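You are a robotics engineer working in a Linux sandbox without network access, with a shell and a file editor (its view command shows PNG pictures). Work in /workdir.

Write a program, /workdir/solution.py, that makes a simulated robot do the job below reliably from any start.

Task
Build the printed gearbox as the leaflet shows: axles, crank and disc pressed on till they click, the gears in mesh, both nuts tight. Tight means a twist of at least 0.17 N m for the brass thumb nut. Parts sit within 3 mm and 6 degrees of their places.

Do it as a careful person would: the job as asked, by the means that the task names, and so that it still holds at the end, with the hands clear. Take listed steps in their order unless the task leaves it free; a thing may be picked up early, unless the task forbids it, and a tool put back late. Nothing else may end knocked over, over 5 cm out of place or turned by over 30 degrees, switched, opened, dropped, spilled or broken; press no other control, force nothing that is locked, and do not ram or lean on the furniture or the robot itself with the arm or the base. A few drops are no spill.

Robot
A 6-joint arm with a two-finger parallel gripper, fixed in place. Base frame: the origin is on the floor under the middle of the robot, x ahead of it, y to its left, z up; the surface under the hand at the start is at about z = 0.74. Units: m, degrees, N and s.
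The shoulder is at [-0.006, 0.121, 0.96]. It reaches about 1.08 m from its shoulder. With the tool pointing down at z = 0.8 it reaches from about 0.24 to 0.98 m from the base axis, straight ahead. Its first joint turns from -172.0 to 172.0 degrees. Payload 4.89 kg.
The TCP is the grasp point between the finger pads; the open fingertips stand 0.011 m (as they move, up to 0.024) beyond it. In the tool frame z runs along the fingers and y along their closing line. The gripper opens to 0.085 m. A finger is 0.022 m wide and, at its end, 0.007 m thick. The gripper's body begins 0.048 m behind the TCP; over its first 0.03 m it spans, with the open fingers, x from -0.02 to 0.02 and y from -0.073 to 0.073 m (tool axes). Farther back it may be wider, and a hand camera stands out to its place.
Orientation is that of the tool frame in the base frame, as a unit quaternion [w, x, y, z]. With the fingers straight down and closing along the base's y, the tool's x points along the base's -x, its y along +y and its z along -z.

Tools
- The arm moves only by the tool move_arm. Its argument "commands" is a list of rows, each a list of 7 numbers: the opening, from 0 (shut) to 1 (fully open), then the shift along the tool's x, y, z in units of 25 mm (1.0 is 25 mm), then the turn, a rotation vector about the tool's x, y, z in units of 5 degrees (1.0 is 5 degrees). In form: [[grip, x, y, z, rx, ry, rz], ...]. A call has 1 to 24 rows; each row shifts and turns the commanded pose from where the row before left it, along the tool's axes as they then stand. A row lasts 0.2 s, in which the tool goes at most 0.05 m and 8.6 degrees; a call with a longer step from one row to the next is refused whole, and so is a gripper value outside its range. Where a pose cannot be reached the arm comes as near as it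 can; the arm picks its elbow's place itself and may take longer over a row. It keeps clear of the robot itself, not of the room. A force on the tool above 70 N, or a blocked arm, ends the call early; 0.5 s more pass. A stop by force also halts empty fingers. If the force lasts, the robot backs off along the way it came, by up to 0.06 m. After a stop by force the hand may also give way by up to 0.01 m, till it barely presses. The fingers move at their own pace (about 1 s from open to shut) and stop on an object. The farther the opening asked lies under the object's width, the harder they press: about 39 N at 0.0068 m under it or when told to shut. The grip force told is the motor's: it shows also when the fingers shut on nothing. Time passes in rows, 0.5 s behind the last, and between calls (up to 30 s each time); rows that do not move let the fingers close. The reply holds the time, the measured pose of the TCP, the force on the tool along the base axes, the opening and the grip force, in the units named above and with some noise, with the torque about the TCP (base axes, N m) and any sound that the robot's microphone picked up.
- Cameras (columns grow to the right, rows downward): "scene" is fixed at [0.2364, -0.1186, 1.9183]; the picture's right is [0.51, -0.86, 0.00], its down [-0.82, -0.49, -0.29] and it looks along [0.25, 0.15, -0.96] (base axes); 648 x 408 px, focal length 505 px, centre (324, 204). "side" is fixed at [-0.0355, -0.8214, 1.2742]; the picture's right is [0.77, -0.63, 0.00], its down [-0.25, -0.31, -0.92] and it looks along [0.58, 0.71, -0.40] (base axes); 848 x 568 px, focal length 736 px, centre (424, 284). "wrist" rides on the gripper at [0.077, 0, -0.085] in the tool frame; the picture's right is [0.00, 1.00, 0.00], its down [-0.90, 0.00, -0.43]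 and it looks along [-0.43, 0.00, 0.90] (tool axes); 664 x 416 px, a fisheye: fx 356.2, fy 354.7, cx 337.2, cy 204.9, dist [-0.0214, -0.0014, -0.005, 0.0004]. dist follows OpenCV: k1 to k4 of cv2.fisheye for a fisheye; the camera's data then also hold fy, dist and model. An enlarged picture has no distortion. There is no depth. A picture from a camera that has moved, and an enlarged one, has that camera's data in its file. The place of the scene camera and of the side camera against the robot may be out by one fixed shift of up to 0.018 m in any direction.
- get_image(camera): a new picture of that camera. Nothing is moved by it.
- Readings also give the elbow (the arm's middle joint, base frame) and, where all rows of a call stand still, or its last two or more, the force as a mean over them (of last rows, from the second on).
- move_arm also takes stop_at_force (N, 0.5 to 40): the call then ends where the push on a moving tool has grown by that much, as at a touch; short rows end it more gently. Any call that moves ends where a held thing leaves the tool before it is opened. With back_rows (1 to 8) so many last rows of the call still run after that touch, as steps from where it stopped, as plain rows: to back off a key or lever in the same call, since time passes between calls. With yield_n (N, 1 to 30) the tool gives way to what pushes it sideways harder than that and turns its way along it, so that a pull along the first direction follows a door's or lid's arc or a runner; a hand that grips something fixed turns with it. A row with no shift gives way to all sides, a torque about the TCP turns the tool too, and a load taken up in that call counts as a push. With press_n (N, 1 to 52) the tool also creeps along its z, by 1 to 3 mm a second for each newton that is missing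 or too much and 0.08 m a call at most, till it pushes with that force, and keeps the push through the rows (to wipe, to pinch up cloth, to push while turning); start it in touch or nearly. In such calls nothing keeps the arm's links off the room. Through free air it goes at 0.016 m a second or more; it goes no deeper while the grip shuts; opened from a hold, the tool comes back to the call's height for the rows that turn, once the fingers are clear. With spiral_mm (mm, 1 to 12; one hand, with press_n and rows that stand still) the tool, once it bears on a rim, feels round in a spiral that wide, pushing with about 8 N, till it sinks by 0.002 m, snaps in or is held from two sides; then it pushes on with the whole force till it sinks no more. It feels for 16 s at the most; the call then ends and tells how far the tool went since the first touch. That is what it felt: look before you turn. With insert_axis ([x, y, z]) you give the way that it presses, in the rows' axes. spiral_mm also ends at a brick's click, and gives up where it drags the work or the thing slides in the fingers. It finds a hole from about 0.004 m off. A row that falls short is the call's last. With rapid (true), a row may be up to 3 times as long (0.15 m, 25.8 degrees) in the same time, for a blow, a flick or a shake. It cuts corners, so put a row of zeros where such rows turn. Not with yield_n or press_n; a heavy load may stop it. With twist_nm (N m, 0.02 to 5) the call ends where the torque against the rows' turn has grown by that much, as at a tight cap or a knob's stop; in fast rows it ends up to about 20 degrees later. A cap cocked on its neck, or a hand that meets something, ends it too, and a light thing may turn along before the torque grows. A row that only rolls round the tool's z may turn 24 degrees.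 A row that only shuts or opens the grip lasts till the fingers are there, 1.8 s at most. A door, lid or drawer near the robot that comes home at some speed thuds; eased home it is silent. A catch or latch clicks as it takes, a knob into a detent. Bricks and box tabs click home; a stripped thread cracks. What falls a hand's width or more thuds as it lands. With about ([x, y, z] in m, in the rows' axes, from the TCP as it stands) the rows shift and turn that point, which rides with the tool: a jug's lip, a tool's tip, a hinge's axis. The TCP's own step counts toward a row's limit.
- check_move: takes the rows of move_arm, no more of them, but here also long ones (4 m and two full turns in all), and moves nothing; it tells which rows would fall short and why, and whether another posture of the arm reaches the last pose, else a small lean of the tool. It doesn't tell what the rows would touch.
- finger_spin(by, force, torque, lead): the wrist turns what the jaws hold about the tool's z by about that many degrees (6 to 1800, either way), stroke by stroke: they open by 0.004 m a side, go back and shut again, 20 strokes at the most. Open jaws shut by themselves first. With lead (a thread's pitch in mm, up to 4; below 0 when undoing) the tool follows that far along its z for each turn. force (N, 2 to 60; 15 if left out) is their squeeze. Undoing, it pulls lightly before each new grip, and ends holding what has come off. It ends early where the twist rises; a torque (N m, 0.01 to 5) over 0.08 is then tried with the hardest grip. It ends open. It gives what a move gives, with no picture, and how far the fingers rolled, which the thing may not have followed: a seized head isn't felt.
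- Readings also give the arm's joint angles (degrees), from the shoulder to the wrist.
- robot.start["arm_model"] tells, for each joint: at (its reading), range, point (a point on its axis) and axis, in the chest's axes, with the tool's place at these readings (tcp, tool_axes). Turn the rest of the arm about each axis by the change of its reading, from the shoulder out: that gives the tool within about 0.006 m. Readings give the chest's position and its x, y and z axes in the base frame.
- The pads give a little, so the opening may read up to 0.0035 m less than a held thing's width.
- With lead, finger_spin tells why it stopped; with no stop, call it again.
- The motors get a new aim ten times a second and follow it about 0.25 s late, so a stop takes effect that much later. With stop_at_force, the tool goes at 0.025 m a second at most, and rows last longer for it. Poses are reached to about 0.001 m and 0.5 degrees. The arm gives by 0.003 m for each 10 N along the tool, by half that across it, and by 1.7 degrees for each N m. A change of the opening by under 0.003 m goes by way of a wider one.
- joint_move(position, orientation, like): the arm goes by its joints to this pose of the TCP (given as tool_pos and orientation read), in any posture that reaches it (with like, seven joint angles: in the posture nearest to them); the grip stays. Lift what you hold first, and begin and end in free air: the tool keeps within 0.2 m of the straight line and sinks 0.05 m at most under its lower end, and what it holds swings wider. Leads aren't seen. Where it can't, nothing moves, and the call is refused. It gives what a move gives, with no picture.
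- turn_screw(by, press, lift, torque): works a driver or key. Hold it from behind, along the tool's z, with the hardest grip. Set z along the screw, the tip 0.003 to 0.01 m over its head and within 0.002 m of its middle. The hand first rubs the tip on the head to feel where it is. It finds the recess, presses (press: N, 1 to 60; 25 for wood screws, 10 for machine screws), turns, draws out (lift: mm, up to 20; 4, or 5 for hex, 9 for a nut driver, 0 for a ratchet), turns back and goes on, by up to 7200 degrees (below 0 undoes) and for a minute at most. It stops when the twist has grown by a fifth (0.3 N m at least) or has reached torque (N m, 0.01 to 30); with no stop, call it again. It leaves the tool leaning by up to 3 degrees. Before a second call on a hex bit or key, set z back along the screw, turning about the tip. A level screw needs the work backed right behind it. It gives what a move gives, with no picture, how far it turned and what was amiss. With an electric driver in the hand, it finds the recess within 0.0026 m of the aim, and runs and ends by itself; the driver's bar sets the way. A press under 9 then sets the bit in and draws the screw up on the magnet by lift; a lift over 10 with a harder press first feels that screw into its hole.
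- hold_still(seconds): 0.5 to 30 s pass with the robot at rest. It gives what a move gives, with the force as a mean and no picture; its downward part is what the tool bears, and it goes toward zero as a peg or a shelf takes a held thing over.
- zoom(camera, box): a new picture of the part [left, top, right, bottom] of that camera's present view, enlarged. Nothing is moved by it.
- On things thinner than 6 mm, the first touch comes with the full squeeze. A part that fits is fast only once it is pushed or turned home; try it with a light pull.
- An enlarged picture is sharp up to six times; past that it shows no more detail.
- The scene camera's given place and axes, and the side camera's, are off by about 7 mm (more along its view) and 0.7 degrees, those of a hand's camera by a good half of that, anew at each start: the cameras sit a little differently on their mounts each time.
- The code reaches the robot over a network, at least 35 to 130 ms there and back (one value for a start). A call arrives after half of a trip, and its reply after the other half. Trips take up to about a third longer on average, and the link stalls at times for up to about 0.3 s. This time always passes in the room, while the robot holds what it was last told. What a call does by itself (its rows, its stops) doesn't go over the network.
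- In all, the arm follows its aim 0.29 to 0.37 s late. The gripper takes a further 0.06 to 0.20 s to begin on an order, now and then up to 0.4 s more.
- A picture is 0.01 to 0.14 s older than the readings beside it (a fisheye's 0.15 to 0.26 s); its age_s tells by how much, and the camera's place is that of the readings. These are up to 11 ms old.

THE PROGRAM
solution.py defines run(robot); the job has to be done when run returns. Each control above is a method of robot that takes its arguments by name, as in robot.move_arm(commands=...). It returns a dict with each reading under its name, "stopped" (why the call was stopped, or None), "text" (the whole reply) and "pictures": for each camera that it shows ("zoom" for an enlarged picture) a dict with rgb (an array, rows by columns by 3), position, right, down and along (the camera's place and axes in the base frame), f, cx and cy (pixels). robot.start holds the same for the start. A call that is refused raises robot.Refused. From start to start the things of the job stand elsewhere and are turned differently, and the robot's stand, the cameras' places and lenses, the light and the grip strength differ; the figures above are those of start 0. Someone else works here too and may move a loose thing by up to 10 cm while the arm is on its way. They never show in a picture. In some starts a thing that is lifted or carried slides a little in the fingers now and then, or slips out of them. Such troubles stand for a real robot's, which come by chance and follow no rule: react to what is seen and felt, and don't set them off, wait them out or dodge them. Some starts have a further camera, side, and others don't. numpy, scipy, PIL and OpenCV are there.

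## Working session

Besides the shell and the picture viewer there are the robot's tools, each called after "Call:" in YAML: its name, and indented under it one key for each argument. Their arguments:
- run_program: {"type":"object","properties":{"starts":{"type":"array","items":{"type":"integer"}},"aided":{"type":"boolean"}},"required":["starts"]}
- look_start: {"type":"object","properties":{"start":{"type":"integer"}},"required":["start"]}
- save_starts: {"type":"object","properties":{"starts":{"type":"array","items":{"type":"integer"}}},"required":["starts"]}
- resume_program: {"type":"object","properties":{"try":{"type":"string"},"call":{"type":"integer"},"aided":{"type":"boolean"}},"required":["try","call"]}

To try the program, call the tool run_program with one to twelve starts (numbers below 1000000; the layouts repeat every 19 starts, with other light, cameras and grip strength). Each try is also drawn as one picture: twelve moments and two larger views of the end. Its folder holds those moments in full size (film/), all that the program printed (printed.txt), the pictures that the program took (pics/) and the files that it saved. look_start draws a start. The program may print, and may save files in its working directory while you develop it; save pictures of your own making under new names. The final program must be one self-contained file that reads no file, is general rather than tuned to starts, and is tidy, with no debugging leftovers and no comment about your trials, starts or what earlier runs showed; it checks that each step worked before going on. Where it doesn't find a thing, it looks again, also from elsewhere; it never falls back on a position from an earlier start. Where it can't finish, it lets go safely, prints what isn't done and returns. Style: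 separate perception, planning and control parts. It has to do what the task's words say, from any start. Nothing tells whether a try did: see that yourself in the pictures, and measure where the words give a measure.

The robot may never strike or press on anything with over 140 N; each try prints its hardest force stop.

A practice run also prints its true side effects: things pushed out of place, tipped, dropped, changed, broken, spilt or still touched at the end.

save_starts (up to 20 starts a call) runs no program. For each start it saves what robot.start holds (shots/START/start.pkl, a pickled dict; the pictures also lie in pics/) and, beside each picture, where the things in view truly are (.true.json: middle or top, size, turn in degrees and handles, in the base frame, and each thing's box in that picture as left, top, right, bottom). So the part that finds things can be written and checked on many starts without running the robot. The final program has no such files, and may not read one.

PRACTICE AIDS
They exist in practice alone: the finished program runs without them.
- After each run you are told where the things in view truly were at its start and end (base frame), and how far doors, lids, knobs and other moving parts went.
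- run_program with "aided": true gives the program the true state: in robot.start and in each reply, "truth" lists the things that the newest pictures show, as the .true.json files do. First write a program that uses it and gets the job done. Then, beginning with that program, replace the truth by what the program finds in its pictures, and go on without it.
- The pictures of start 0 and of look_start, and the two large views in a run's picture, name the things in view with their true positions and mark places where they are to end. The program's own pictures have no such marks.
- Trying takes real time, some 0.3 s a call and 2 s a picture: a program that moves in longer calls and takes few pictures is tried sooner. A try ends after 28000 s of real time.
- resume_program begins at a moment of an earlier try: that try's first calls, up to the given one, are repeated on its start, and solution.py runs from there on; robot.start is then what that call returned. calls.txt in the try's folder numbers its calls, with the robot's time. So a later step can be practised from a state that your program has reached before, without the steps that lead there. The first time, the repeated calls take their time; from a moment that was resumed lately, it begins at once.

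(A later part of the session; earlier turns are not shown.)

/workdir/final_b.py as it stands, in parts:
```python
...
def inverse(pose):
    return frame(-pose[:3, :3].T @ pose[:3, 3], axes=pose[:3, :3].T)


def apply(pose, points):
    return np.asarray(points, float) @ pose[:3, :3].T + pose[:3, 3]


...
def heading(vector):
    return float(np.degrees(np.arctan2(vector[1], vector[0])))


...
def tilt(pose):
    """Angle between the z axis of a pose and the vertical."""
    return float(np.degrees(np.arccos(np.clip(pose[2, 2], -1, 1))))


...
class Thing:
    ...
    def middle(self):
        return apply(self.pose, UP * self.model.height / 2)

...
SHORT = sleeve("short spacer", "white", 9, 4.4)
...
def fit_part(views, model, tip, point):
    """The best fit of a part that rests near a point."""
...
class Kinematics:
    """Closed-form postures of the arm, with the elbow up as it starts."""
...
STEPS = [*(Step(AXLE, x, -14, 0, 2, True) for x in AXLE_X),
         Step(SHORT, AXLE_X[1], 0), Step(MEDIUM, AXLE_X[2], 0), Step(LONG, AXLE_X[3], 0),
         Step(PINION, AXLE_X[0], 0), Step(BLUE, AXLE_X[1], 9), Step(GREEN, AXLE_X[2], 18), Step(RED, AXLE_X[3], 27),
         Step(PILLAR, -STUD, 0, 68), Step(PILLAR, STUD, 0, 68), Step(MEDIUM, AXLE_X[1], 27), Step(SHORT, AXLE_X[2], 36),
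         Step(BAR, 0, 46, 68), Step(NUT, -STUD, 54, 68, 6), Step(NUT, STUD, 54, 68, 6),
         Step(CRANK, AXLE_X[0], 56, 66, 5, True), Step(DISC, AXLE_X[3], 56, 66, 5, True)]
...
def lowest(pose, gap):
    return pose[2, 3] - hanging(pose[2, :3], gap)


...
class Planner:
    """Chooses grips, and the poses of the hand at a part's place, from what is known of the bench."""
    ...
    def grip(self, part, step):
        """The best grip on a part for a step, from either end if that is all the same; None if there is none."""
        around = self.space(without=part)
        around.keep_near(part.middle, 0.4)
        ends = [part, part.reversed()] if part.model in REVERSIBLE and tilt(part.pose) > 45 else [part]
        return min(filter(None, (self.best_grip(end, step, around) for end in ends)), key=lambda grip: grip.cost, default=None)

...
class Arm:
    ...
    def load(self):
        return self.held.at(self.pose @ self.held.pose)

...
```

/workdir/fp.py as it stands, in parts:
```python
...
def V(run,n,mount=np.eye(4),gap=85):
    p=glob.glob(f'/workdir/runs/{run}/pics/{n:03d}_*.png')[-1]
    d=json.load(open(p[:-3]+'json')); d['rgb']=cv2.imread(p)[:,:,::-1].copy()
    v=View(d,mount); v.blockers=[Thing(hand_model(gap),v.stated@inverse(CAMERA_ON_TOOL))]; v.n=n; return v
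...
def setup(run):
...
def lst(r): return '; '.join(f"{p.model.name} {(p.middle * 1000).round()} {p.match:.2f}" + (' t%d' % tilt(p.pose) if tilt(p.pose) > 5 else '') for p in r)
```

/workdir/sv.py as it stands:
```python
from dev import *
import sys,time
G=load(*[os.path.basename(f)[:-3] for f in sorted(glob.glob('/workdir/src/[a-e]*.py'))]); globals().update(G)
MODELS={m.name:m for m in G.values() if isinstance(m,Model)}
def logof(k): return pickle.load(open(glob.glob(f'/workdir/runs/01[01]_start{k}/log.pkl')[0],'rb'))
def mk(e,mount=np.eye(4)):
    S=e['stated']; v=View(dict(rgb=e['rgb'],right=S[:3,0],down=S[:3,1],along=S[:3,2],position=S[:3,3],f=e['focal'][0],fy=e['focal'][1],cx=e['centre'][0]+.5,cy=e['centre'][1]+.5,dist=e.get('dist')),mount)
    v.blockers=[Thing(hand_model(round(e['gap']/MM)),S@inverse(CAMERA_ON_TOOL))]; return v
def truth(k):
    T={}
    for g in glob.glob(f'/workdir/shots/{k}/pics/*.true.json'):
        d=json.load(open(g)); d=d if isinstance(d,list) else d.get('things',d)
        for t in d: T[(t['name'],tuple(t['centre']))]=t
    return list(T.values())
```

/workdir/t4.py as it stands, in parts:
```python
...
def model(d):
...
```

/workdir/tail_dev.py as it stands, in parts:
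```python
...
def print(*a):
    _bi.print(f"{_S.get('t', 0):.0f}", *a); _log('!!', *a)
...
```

View /workdir/v/a.png

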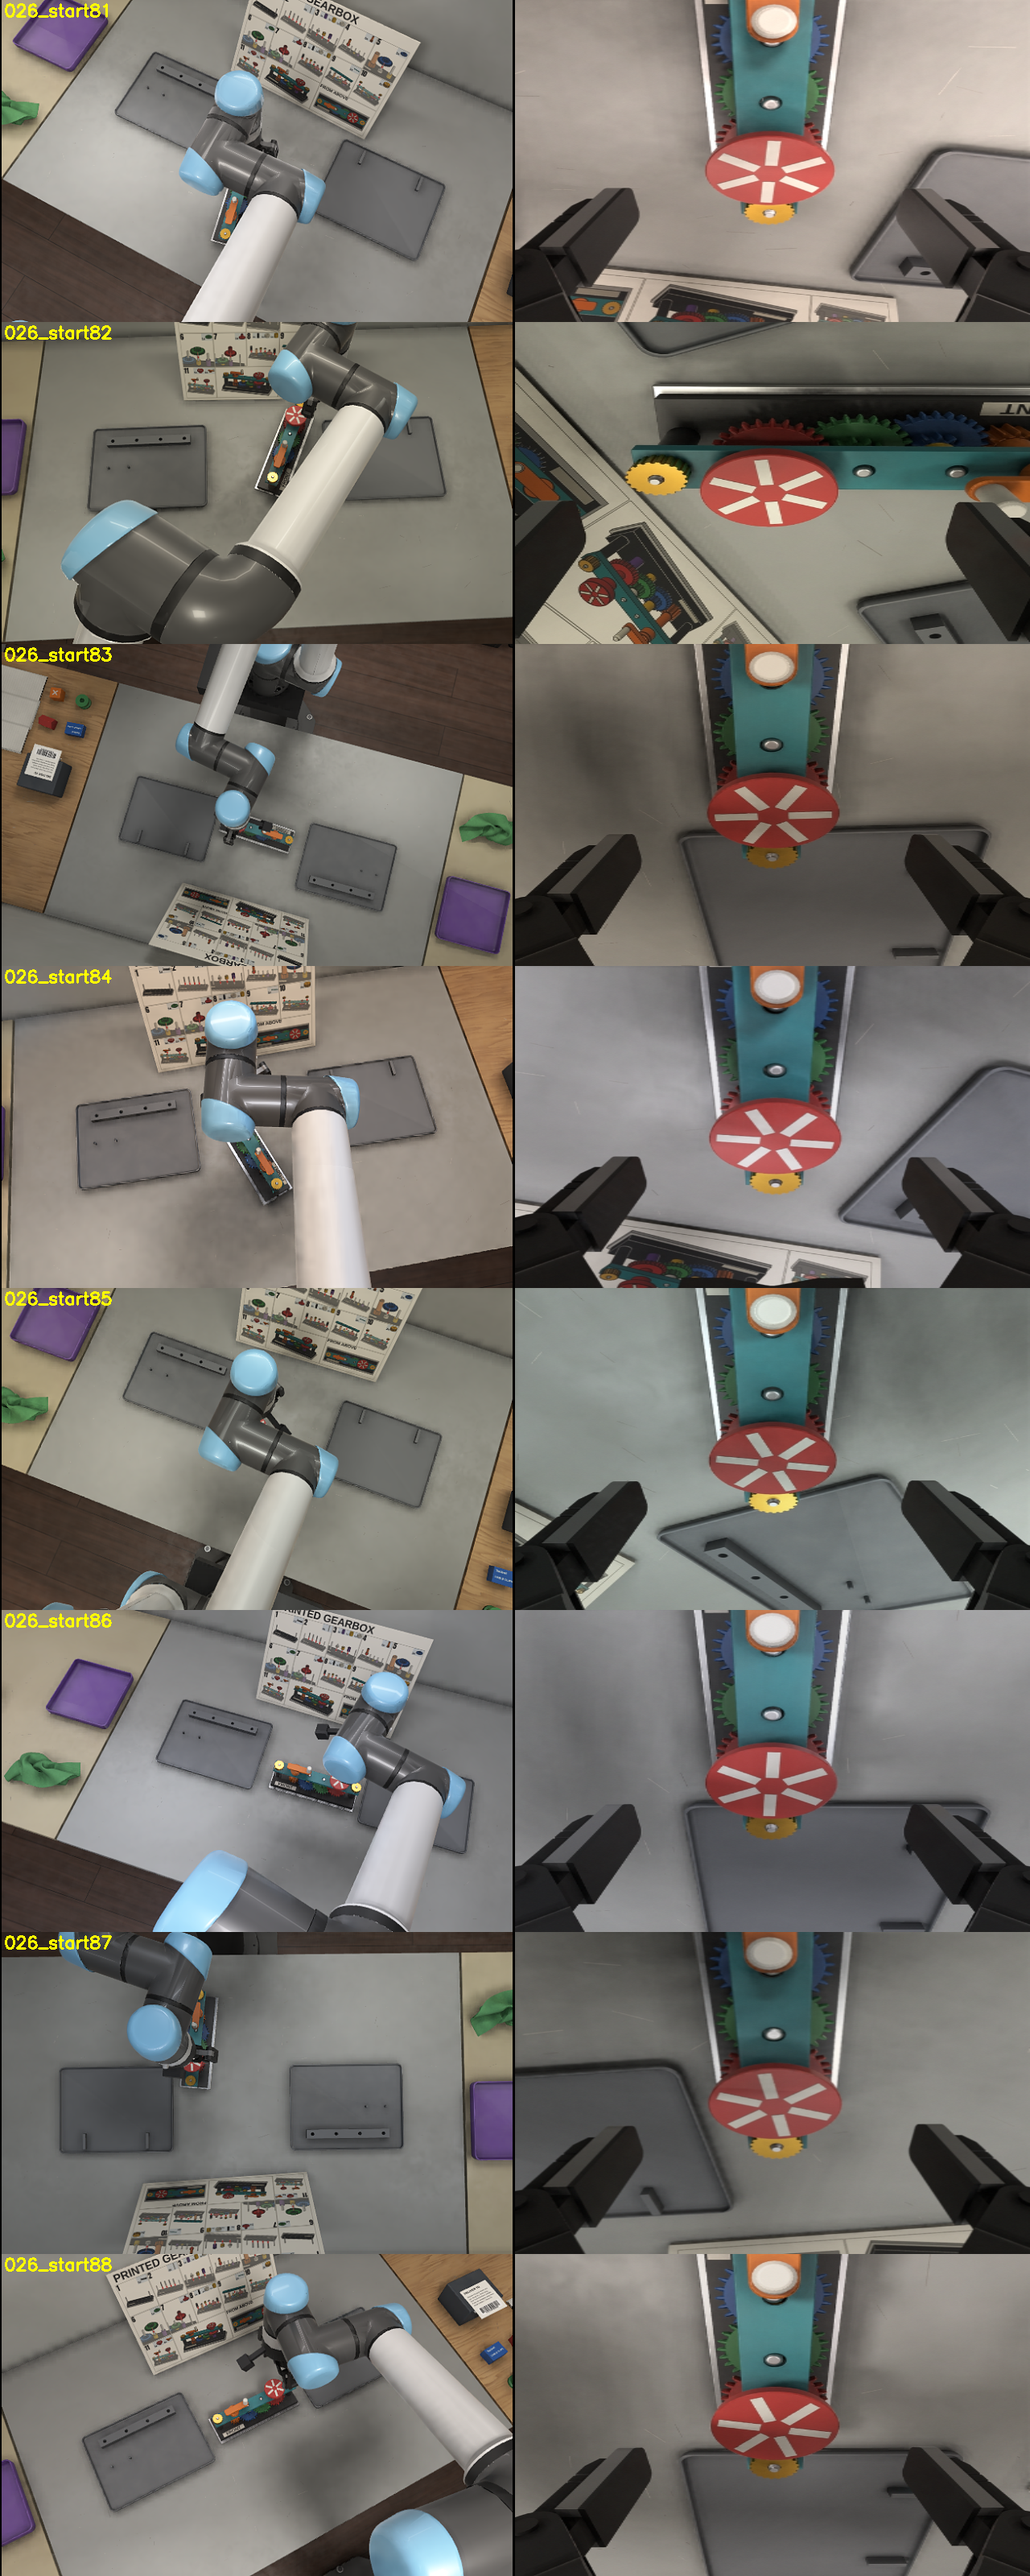

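```bash
cd /workdir && cat runs/026_start84/printed.txt; head -5 runs/026_start84/calls.txt; python - <<'E'
import json,glob,os,numpy as np
run='026_start84'
for p in sorted(glob.glob(f'runs/{run}/pics/*.json')):
    n=int(os.path.basename(p)[:3])
    if 330<n<480:
        d=json.load(open(p)); print(os.path.basename(p),np.round(d['position'],3),np.round(d['along'],2),round(d['f']))
E
```

```text
the short spacer at x = 19 mm: the fingers did not shut on it as they should
the short spacer at x = 19 mm: the fingers did not shut on it as they should
the short spacer at x = 19 mm: the fingers did not shut on it as they should
The gearbox is built.
1 2.0 s move_arm
2 2.1 s get_image
3 4.7 s move_arm
4 4.8 s get_image
5 7.1 s move_arm
339_zoom.json [ 0.604 -0.035  0.961] [ 0.41  0.12 -0.9 ] 609
341_zoom.json [ 0.846 -0.285  0.932] [ 0.55 -0.2  -0.81] 1186
342_wrist.json [ 0.846 -0.285  0.932] [ 0.55 -0.2  -0.81] 356
345_zoom.json [ 0.86  -0.278  0.886] [ 0.49 -0.25 -0.83] 1249
348_zoom.json [ 0.861 -0.278  0.856] [ 0.49 -0.25 -0.83] 994
351_zoom.json [ 0.646 -0.304  0.891] [ 0.49 -0.25 -0.83] 587
353_zoom.json [ 0.644 -0.305  0.882] [ 0.49 -0.25 -0.83] 587
360_zoom.json [ 0.666 -0.317  0.952] [ 0.38 -0.2  -0.9 ] 1170
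361_wrist.json [ 0.666 -0.317  0.952] [ 0.38 -0.2  -0.9 ] 356
364_zoom.json [ 0.673 -0.296  0.902] [ 0.31 -0.29 -0.9 ] 1234
367_zoom.json [ 0.671 -0.296  0.875] [ 0.31 -0.29 -0.9 ] 1011
370_zoom.json [ 0.641 -0.022  0.97 ] [ 0.41  0.14 -0.9 ] 587
383_zoom.json [ 0.641 -0.023  0.966] [ 0.41  0.14 -0.9 ] 596
386_zoom.json [0.674 0.263 0.96 ] [ 0.4   0.17 -0.9 ] 1344
387_wrist.json [0.674 0.263 0.96 ] [ 0.4   0.17 -0.9 ] 356
390_zoom.json [0.664 0.271 0.911] [ 0.41  0.12 -0.9 ] 1291
393_zoom.json [0.663 0.27  0.886] [ 0.42  0.11 -0.9 ] 1085
397_zoom.json [ 0.489 -0.087  0.982] [ 0.4   0.15 -0.9 ] 653
412_zoom.json [ 0.491 -0.084  0.968] [ 0.4   0.15 -0.9 ] 694
414_zoom.json [0.823 0.246 0.937] [ 0.55  0.18 -0.82] 1322
416_wrist.json [0.823 0.246 0.937] [ 0.55  0.18 -0.82] 356
419_zoom.json [0.84  0.253 0.904] [ 0.41  0.11 -0.9 ] 1299
422_zoom.json [0.841 0.254 0.88 ] [ 0.42  0.11 -0.9 ] 1094
425_zoom.json [ 0.681 -0.012  0.984] [ 0.4   0.16 -0.9 ] 661
439_zoom.json [ 0.681 -0.011  0.965] [ 0.41  0.16 -0.9 ] 692
442_zoom.json [0.821 0.306 0.94 ] [ 0.4   0.16 -0.9 ] 1933
443_wrist.json [0.821 0.306 0.94 ] [ 0.4   0.16 -0.9 ] 356
446_zoom.json [0.811 0.314 0.876] [ 0.42  0.11 -0.9 ] 1165
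449_zoom.json [0.811 0.316 0.854] [ 0.42  0.11 -0.9 ] 975
452_zoom.json [ 0.569 -0.055  0.956] [ 0.4   0.16 -0.9 ] 512
465_zoom.json [ 0.571 -0.054  0.966] [ 0.4   0.16 -0.9 ] 592
468_zoom.json [0.781 0.356 0.942] [ 0.39  0.19 -0.9 ] 1943
469_wrist.json [0.781 0.356 0.942] [ 0.39  0.19 -0.9 ] 356
473_zoom.json [0.769 0.364 0.874] [ 0.42  0.11 -0.9 ] 1140
```

```bash
cd /workdir && cat > mp.py <<'E'
import sys,glob,cv2,numpy as np,os
run,a,b=sys.argv[1],int(sys.argv[2]),int(sys.argv[3]); kind=sys.argv[4] if len(sys.argv)>4 else ''
ims=[]
for p in sorted(glob.glob(f'runs/{run}/pics/*{kind}.png')):
    n=int(os.path.basename(p)[:3])
    if a<=n<=b:
        im=cv2.imread(p); s=min(380/im.shape[1],380/im.shape[0]); im=cv2.resize(im,None,fx=s,fy=s); c=np.zeros((380,380,3),np.uint8); c[:im.shape[0],:im.shape[1]]=im
        cv2.putText(c,os.path.basename(p)[:-4],(5,20),0,.7,(0,255,255),2); ims.append(c)
ims=ims[:20]
while len(ims)%4: ims.append(ims[0]*0)
cv2.imwrite('v/a.png',np.vstack([np.hstack(ims[i:i+4]) for i in range(0,len(ims),4)]))
E
python mp.py 026_start84 468 520 zoom; sed -n 466,520p runs/026_start84/calls.txt | tr '\n' ';'; cat runs/026_start84/pics/473_zoom.json
```

```text
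466 752.8 s move_arm;467 757.5 s move_arm;468 757.6 s zoom;469 759.8 s move_arm;470 761.1 s move_arm;471 764.4 s move_arm;472 765.5 s move_arm;473 767.0 s move_arm;474 768.3 s move_arm;475 769.8 s move_arm;476 771.6 s move_arm;477 773.1 s move_arm;478 775.0 s move_arm;479 776.5 s move_arm;480 776.6 s zoom;481 779.9 s move_arm;482 781.4 s move_arm;483 781.5 s zoom;484 781.9 s get_image;485 783.5 s move_arm;486 787.1 s move_arm;487 787.2 s zoom;488 788.9 s move_arm;489 790.4 s move_arm;490 790.5 s zoom;491 792.3 s move_arm;492 797.7 s move_arm;493 797.8 s zoom;494 799.3 s move_arm;495 800.6 s move_arm;496 802.8 s move_arm;497 807.2 s move_arm;498 808.3 s move_arm;499 809.4 s move_arm;500 811.0 s move_arm;501 812.9 s move_arm;502 814.4 s move_arm;503 816.1 s move_arm;504 817.6 s move_arm;505 819.3 s move_arm;506 819.4 s zoom;507 822.7 s move_arm;508 824.2 s move_arm;509 824.3 s zoom;510 824.5 s get_image;511 826.2 s move_arm;512 828.4 s move_arm;513 828.5 s zoom;514 830.2 s move_arm;515 831.9 s move_arm;516 832.0 s zoom;517 833.6 s move_arm;518 837.8 s move_arm;519 837.9 s zoom;520 839.6 s move_arm;{"position": [0.7686, 0.3643, 0.8737], "right": [-0.2597, 0.9657, -0.0013], "down": [0.8712, 0.2348, 0.4311], "along": [0.4166, 0.1108, -0.9023], "f": 1139.7, "cx": 336.4, "cy": 210.9, "age_s": 0.187}
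```

View /workdir/v/a.png

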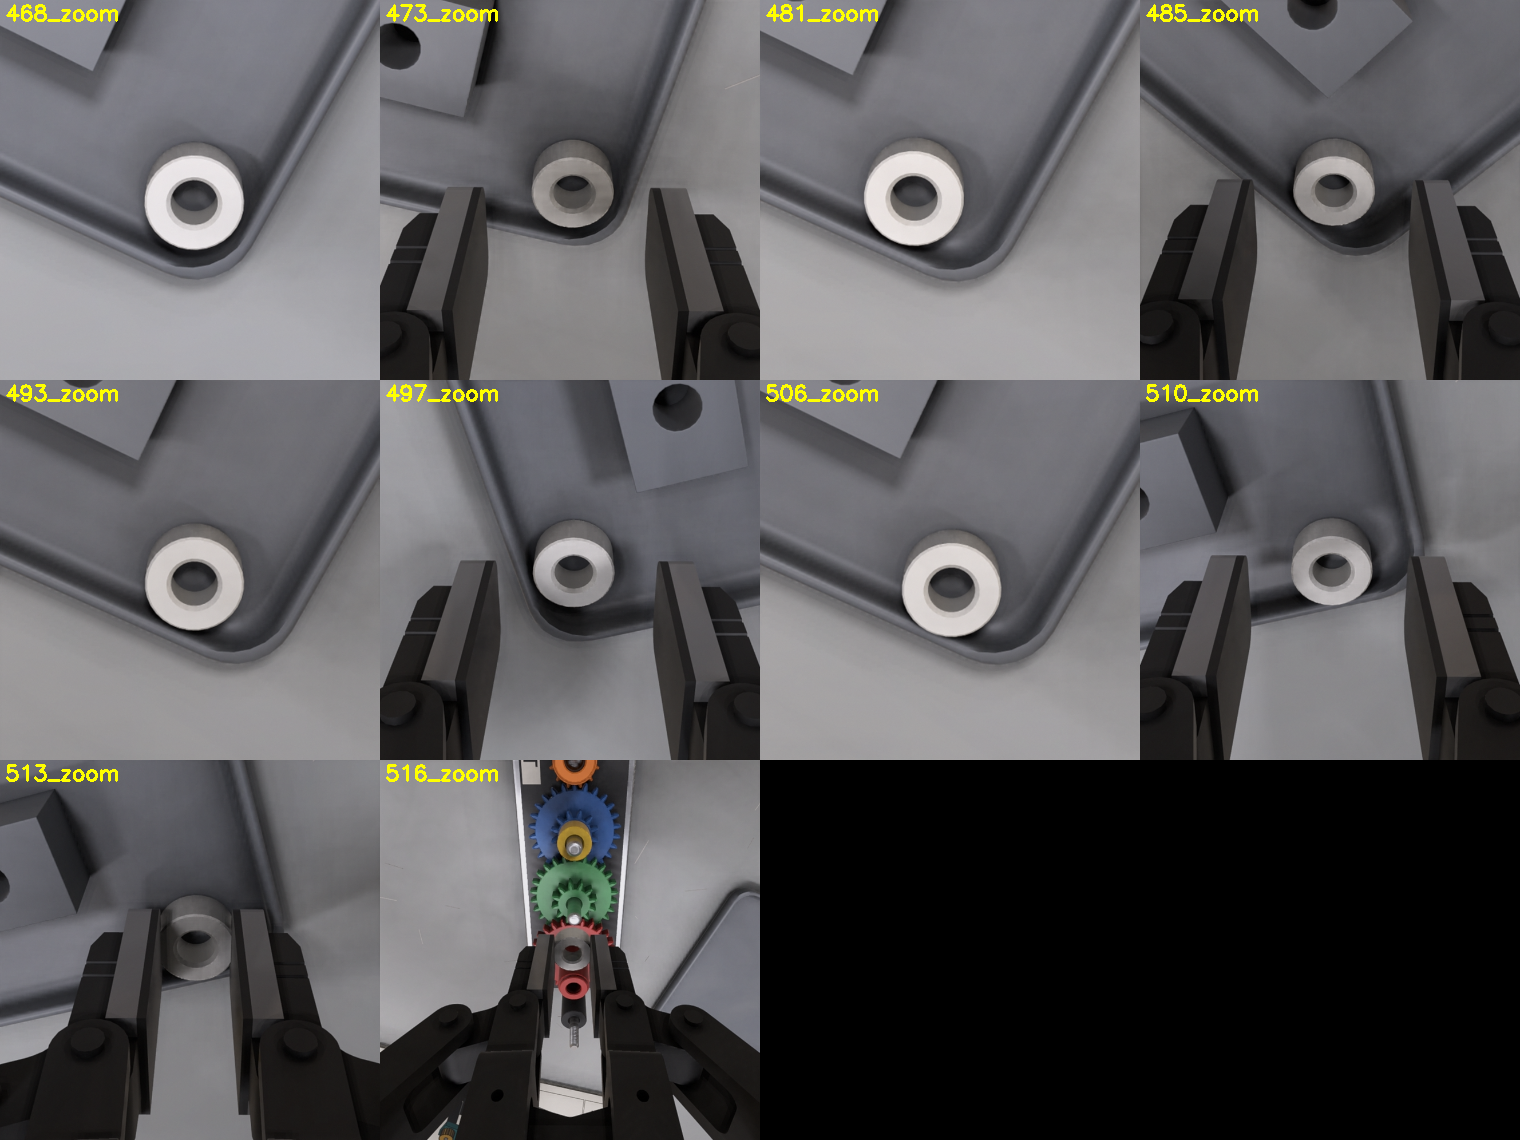

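```bash
cd /workdir && ls runs | grep -E "start(8|27|46|65|84)$"; for r in runs/*_start27 runs/01[4-9]_start8; do echo == $r; grep -n "===== 14" -A22 $r/trace.txt 2>/dev/null | cut -c1-190; done; grep -h "did not shut" runs/*/trace.txt runs/02[236]*/printed.txt | cut -c1-120 | sed 's/^ *[0-9.]* *//' | sort | uniq -c
```

```text
010_start8
014_start8
017_start27
021_start8
022_start65
026_start84
== runs/017_start27
553:  680.2 ===== 14 the short spacer at x = 19 mm
554-  684.7    send<travel [848.5 388.7 851.9]  F [0.4, 0.6, -1.0] Mz 0.0 gap 0.085 0.1  
555-  684.7    pic 112 close_up<examine
556-  684.7  fit short spacer [841.5 385.8 745.2] yaw 0.0 tilt 0.0 m 0.88
557-  684.7    pic 113 revisit<choose
558-  684.7  grip 5s pitch 0 yaw 15 held [ 0.   0.  29.9] w 0.018 o 0.032 direct True cost 5.3
559-  691.6    send<set_fingers [848.5 388.7 851.9]  F [-0.6, -0.7, -0.1] Mz 0.01 gap 0.0323 0.1  
560-  693.7    send<travel [842.3 385.4 784.8]  F [-0.4, -0.6, 0.5] Mz 0.06 gap 0.0323 0.0  
561-  693.7    pic 114 grasp<fetch
562-  693.7  refit short spacer [841.7 385.9 745.2] yaw 0.0 tilt 0.0 m 0.87 moved [0.2 0.2 0. ]
563-  695.4    send<grasp [841.7 386.8 775.7]  F [-0.1, 0.8, 1.4] Mz 0.01 gap 0.0323 0.1  
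564-  696.9    send<set_fingers [841.6 387.2 776.9]  F [-0.2, 0.9, 4.5] Mz -0.02 gap 0.0172 25.0  
565-  696.9    pic 115 grasp<fetch
566-  696.9  in hand  short spacer  moved [ 0.1 -0.1  0. ] tilt 0.0 m 0.81 (was 0.87)
567-  698.6    send<fetch [842.3 386.1 804.7] held@[318.5 310.9  12.1] F [0.9, 0.4, -0.7] Mz 0.03 gap 0.0172 24.9  
568-  703.3    send<travel [674.9 -12.2 872.4] held@[18.6 -0.2 79.8] F [0.1, -0.4, -0.5] Mz -0.01 gap 0.0172 24.6  
569-  703.3    pic 116 sight<line_up
570-  703.3  in hand  short spacer  moved [-0.   0.1  0.3] tilt 0.0 m 0.68 (was 0.81)
571-  703.3  base True base [657.3 -19.  739.2] yaw 21.1 tilt 0.0 m 0.77
572-  705.7    send<sink [675.6 -11.6 856. ] held@[19.4  0.3 63.1] F [0.1, 0.0, 0.7] Mz -0.01 gap 0.0172 24.9  
573-  707.0    send<sink [675.6 -11.5 852.9] held@[19.4  0.4 60. ] F [-0.3, -0.4, -0.2] Mz -0.04 gap 0.0172 24.3  
574-  710.2    send<lower [675.4 -11.7 828.9] held@[19.2  0.3 36. ] F [0.3, -0.3, 1.5] Mz 0.02 gap 0.0172 24.8  stopped in row 13: the force on the tool changed by as much as was asked; the 
575-  711.3    send<fasten [675.4 -11.7 828.9] held@[19.2  0.3 36. ] F [-0.7, -0.2, 0.4] Mz 0.05 gap 0.0172 24.6  
== runs/014_start8
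      2 !! the axle at x = -19 mm: the fingers did not shut on it as they should
     12 !! the axle at x = 19 mm: the fingers did not shut on it as they should
      1 !! the axle at x = 58 mm: the fingers did not shut on it as they should
      1 !! the output gear at x = 58 mm: the fingers did not shut on it as they should
      1 !! the short spacer at x = 19 mm: the fingers did not shut on it as they should
      1 !! the thumb nut at x = -104 mm: the fingers did not shut on it as they should
      1 the green gear at x = 19 mm: the fingers did not shut on it as they should
      3 the short spacer at x = 19 mm: the fingers did not shut on it as they should
```

```bash
cd /workdir && python - <<'E'
from fp import *
B,mount=setup('026_start84')
print(B.table,[ (t.model.name,(t.position*1000).round(1),round(t.yaw,1)) for t in B.trays], (mount[:3,3]*1000).round(1))
print(lst(B.loose))
K=Kinematics(pickle.load(open('shots/8/start.pkl','rb'))); P=Planner(K,B)
sp=[p for p in B.loose if p.model is SHORT and p.middle[0]>.8][0]
v=V('026_start84',468,mount); f=fit_part([v],SHORT,0,sp.footing); print(lst([f]), (apply(inverse(B.trays[0].pose),f.position)*1000).round(1))
B.loose=[f]
for i in range(4):
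    g=P.grip(f,STEPS[14]); P.failed.append(g.pose)
    print(round(180-tilt(g.pose)),round(heading(g.pose[:3,1])-90),'held',((inverse(g.pose)@g.part.pose)[:3,3]*1000).round(1),'o',g.opening,'cost',round(g.cost,1),'tip over table',round((lowest(g.pose,g.width)-B.table)*1000,1))
E
python mp.py 026_start85 440 569 zoom
```

```text
0.7395293449301873 [('axle tray', array([748.5, 254.5, 739.5]), -0.1), ('bar tray', array([ 743. , -336.7,  739.5]), -0.1)] [ 0.5  1.5 -2.5]
disc [ 655. -450.  758.] 0.97; pillar [737. 290. 769.] 0.94; medium spacer [578. 114. 749.] 0.93; pillar [918. 275. 763.] 0.93; long spacer [655. 163. 759.] 0.92; bridge bar [ 828. -336.  762.] 0.91; thumb nut [723. 232. 751.] 0.90; axle [816. 224. 781.] 0.90; medium spacer [885. 334. 749.] 0.90; axle [816. 164. 781.] 0.88; thumb nut [578. 308. 745.] 0.88; short spacer [572. 207. 744.] 0.83; crank [ 750. -238.  766.] 0.82; axle [815. 343. 781.] 0.81; axle [816. 284. 781.] 0.79; short spacer [842. 385. 750.] 0.76; pinion [ 684. -339.  779.] 0.71; blue gear [843. -75. 749.] 0.63; output gear [ 941. -319.  759.] 0.59; green gear [ 561. -299.  749.] 0.59
short spacer [842. 385. 750.] 0.88 [ 93.6 130.8   6. ]
0 15 held [ 0.   0.  29.9] o 0.032 cost 5.3 tip over table 12.0
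0 45 held [ 0.   0.  29.9] o 0.032 cost 5.4 tip over table 12.0
0 75 held [ 0.   0.  29.9] o 0.032 cost 5.4 tip over table 12.0
0 -60 held [ 0.   0.  29.9] o 0.032 cost 5.5 tip over table 12.0
```

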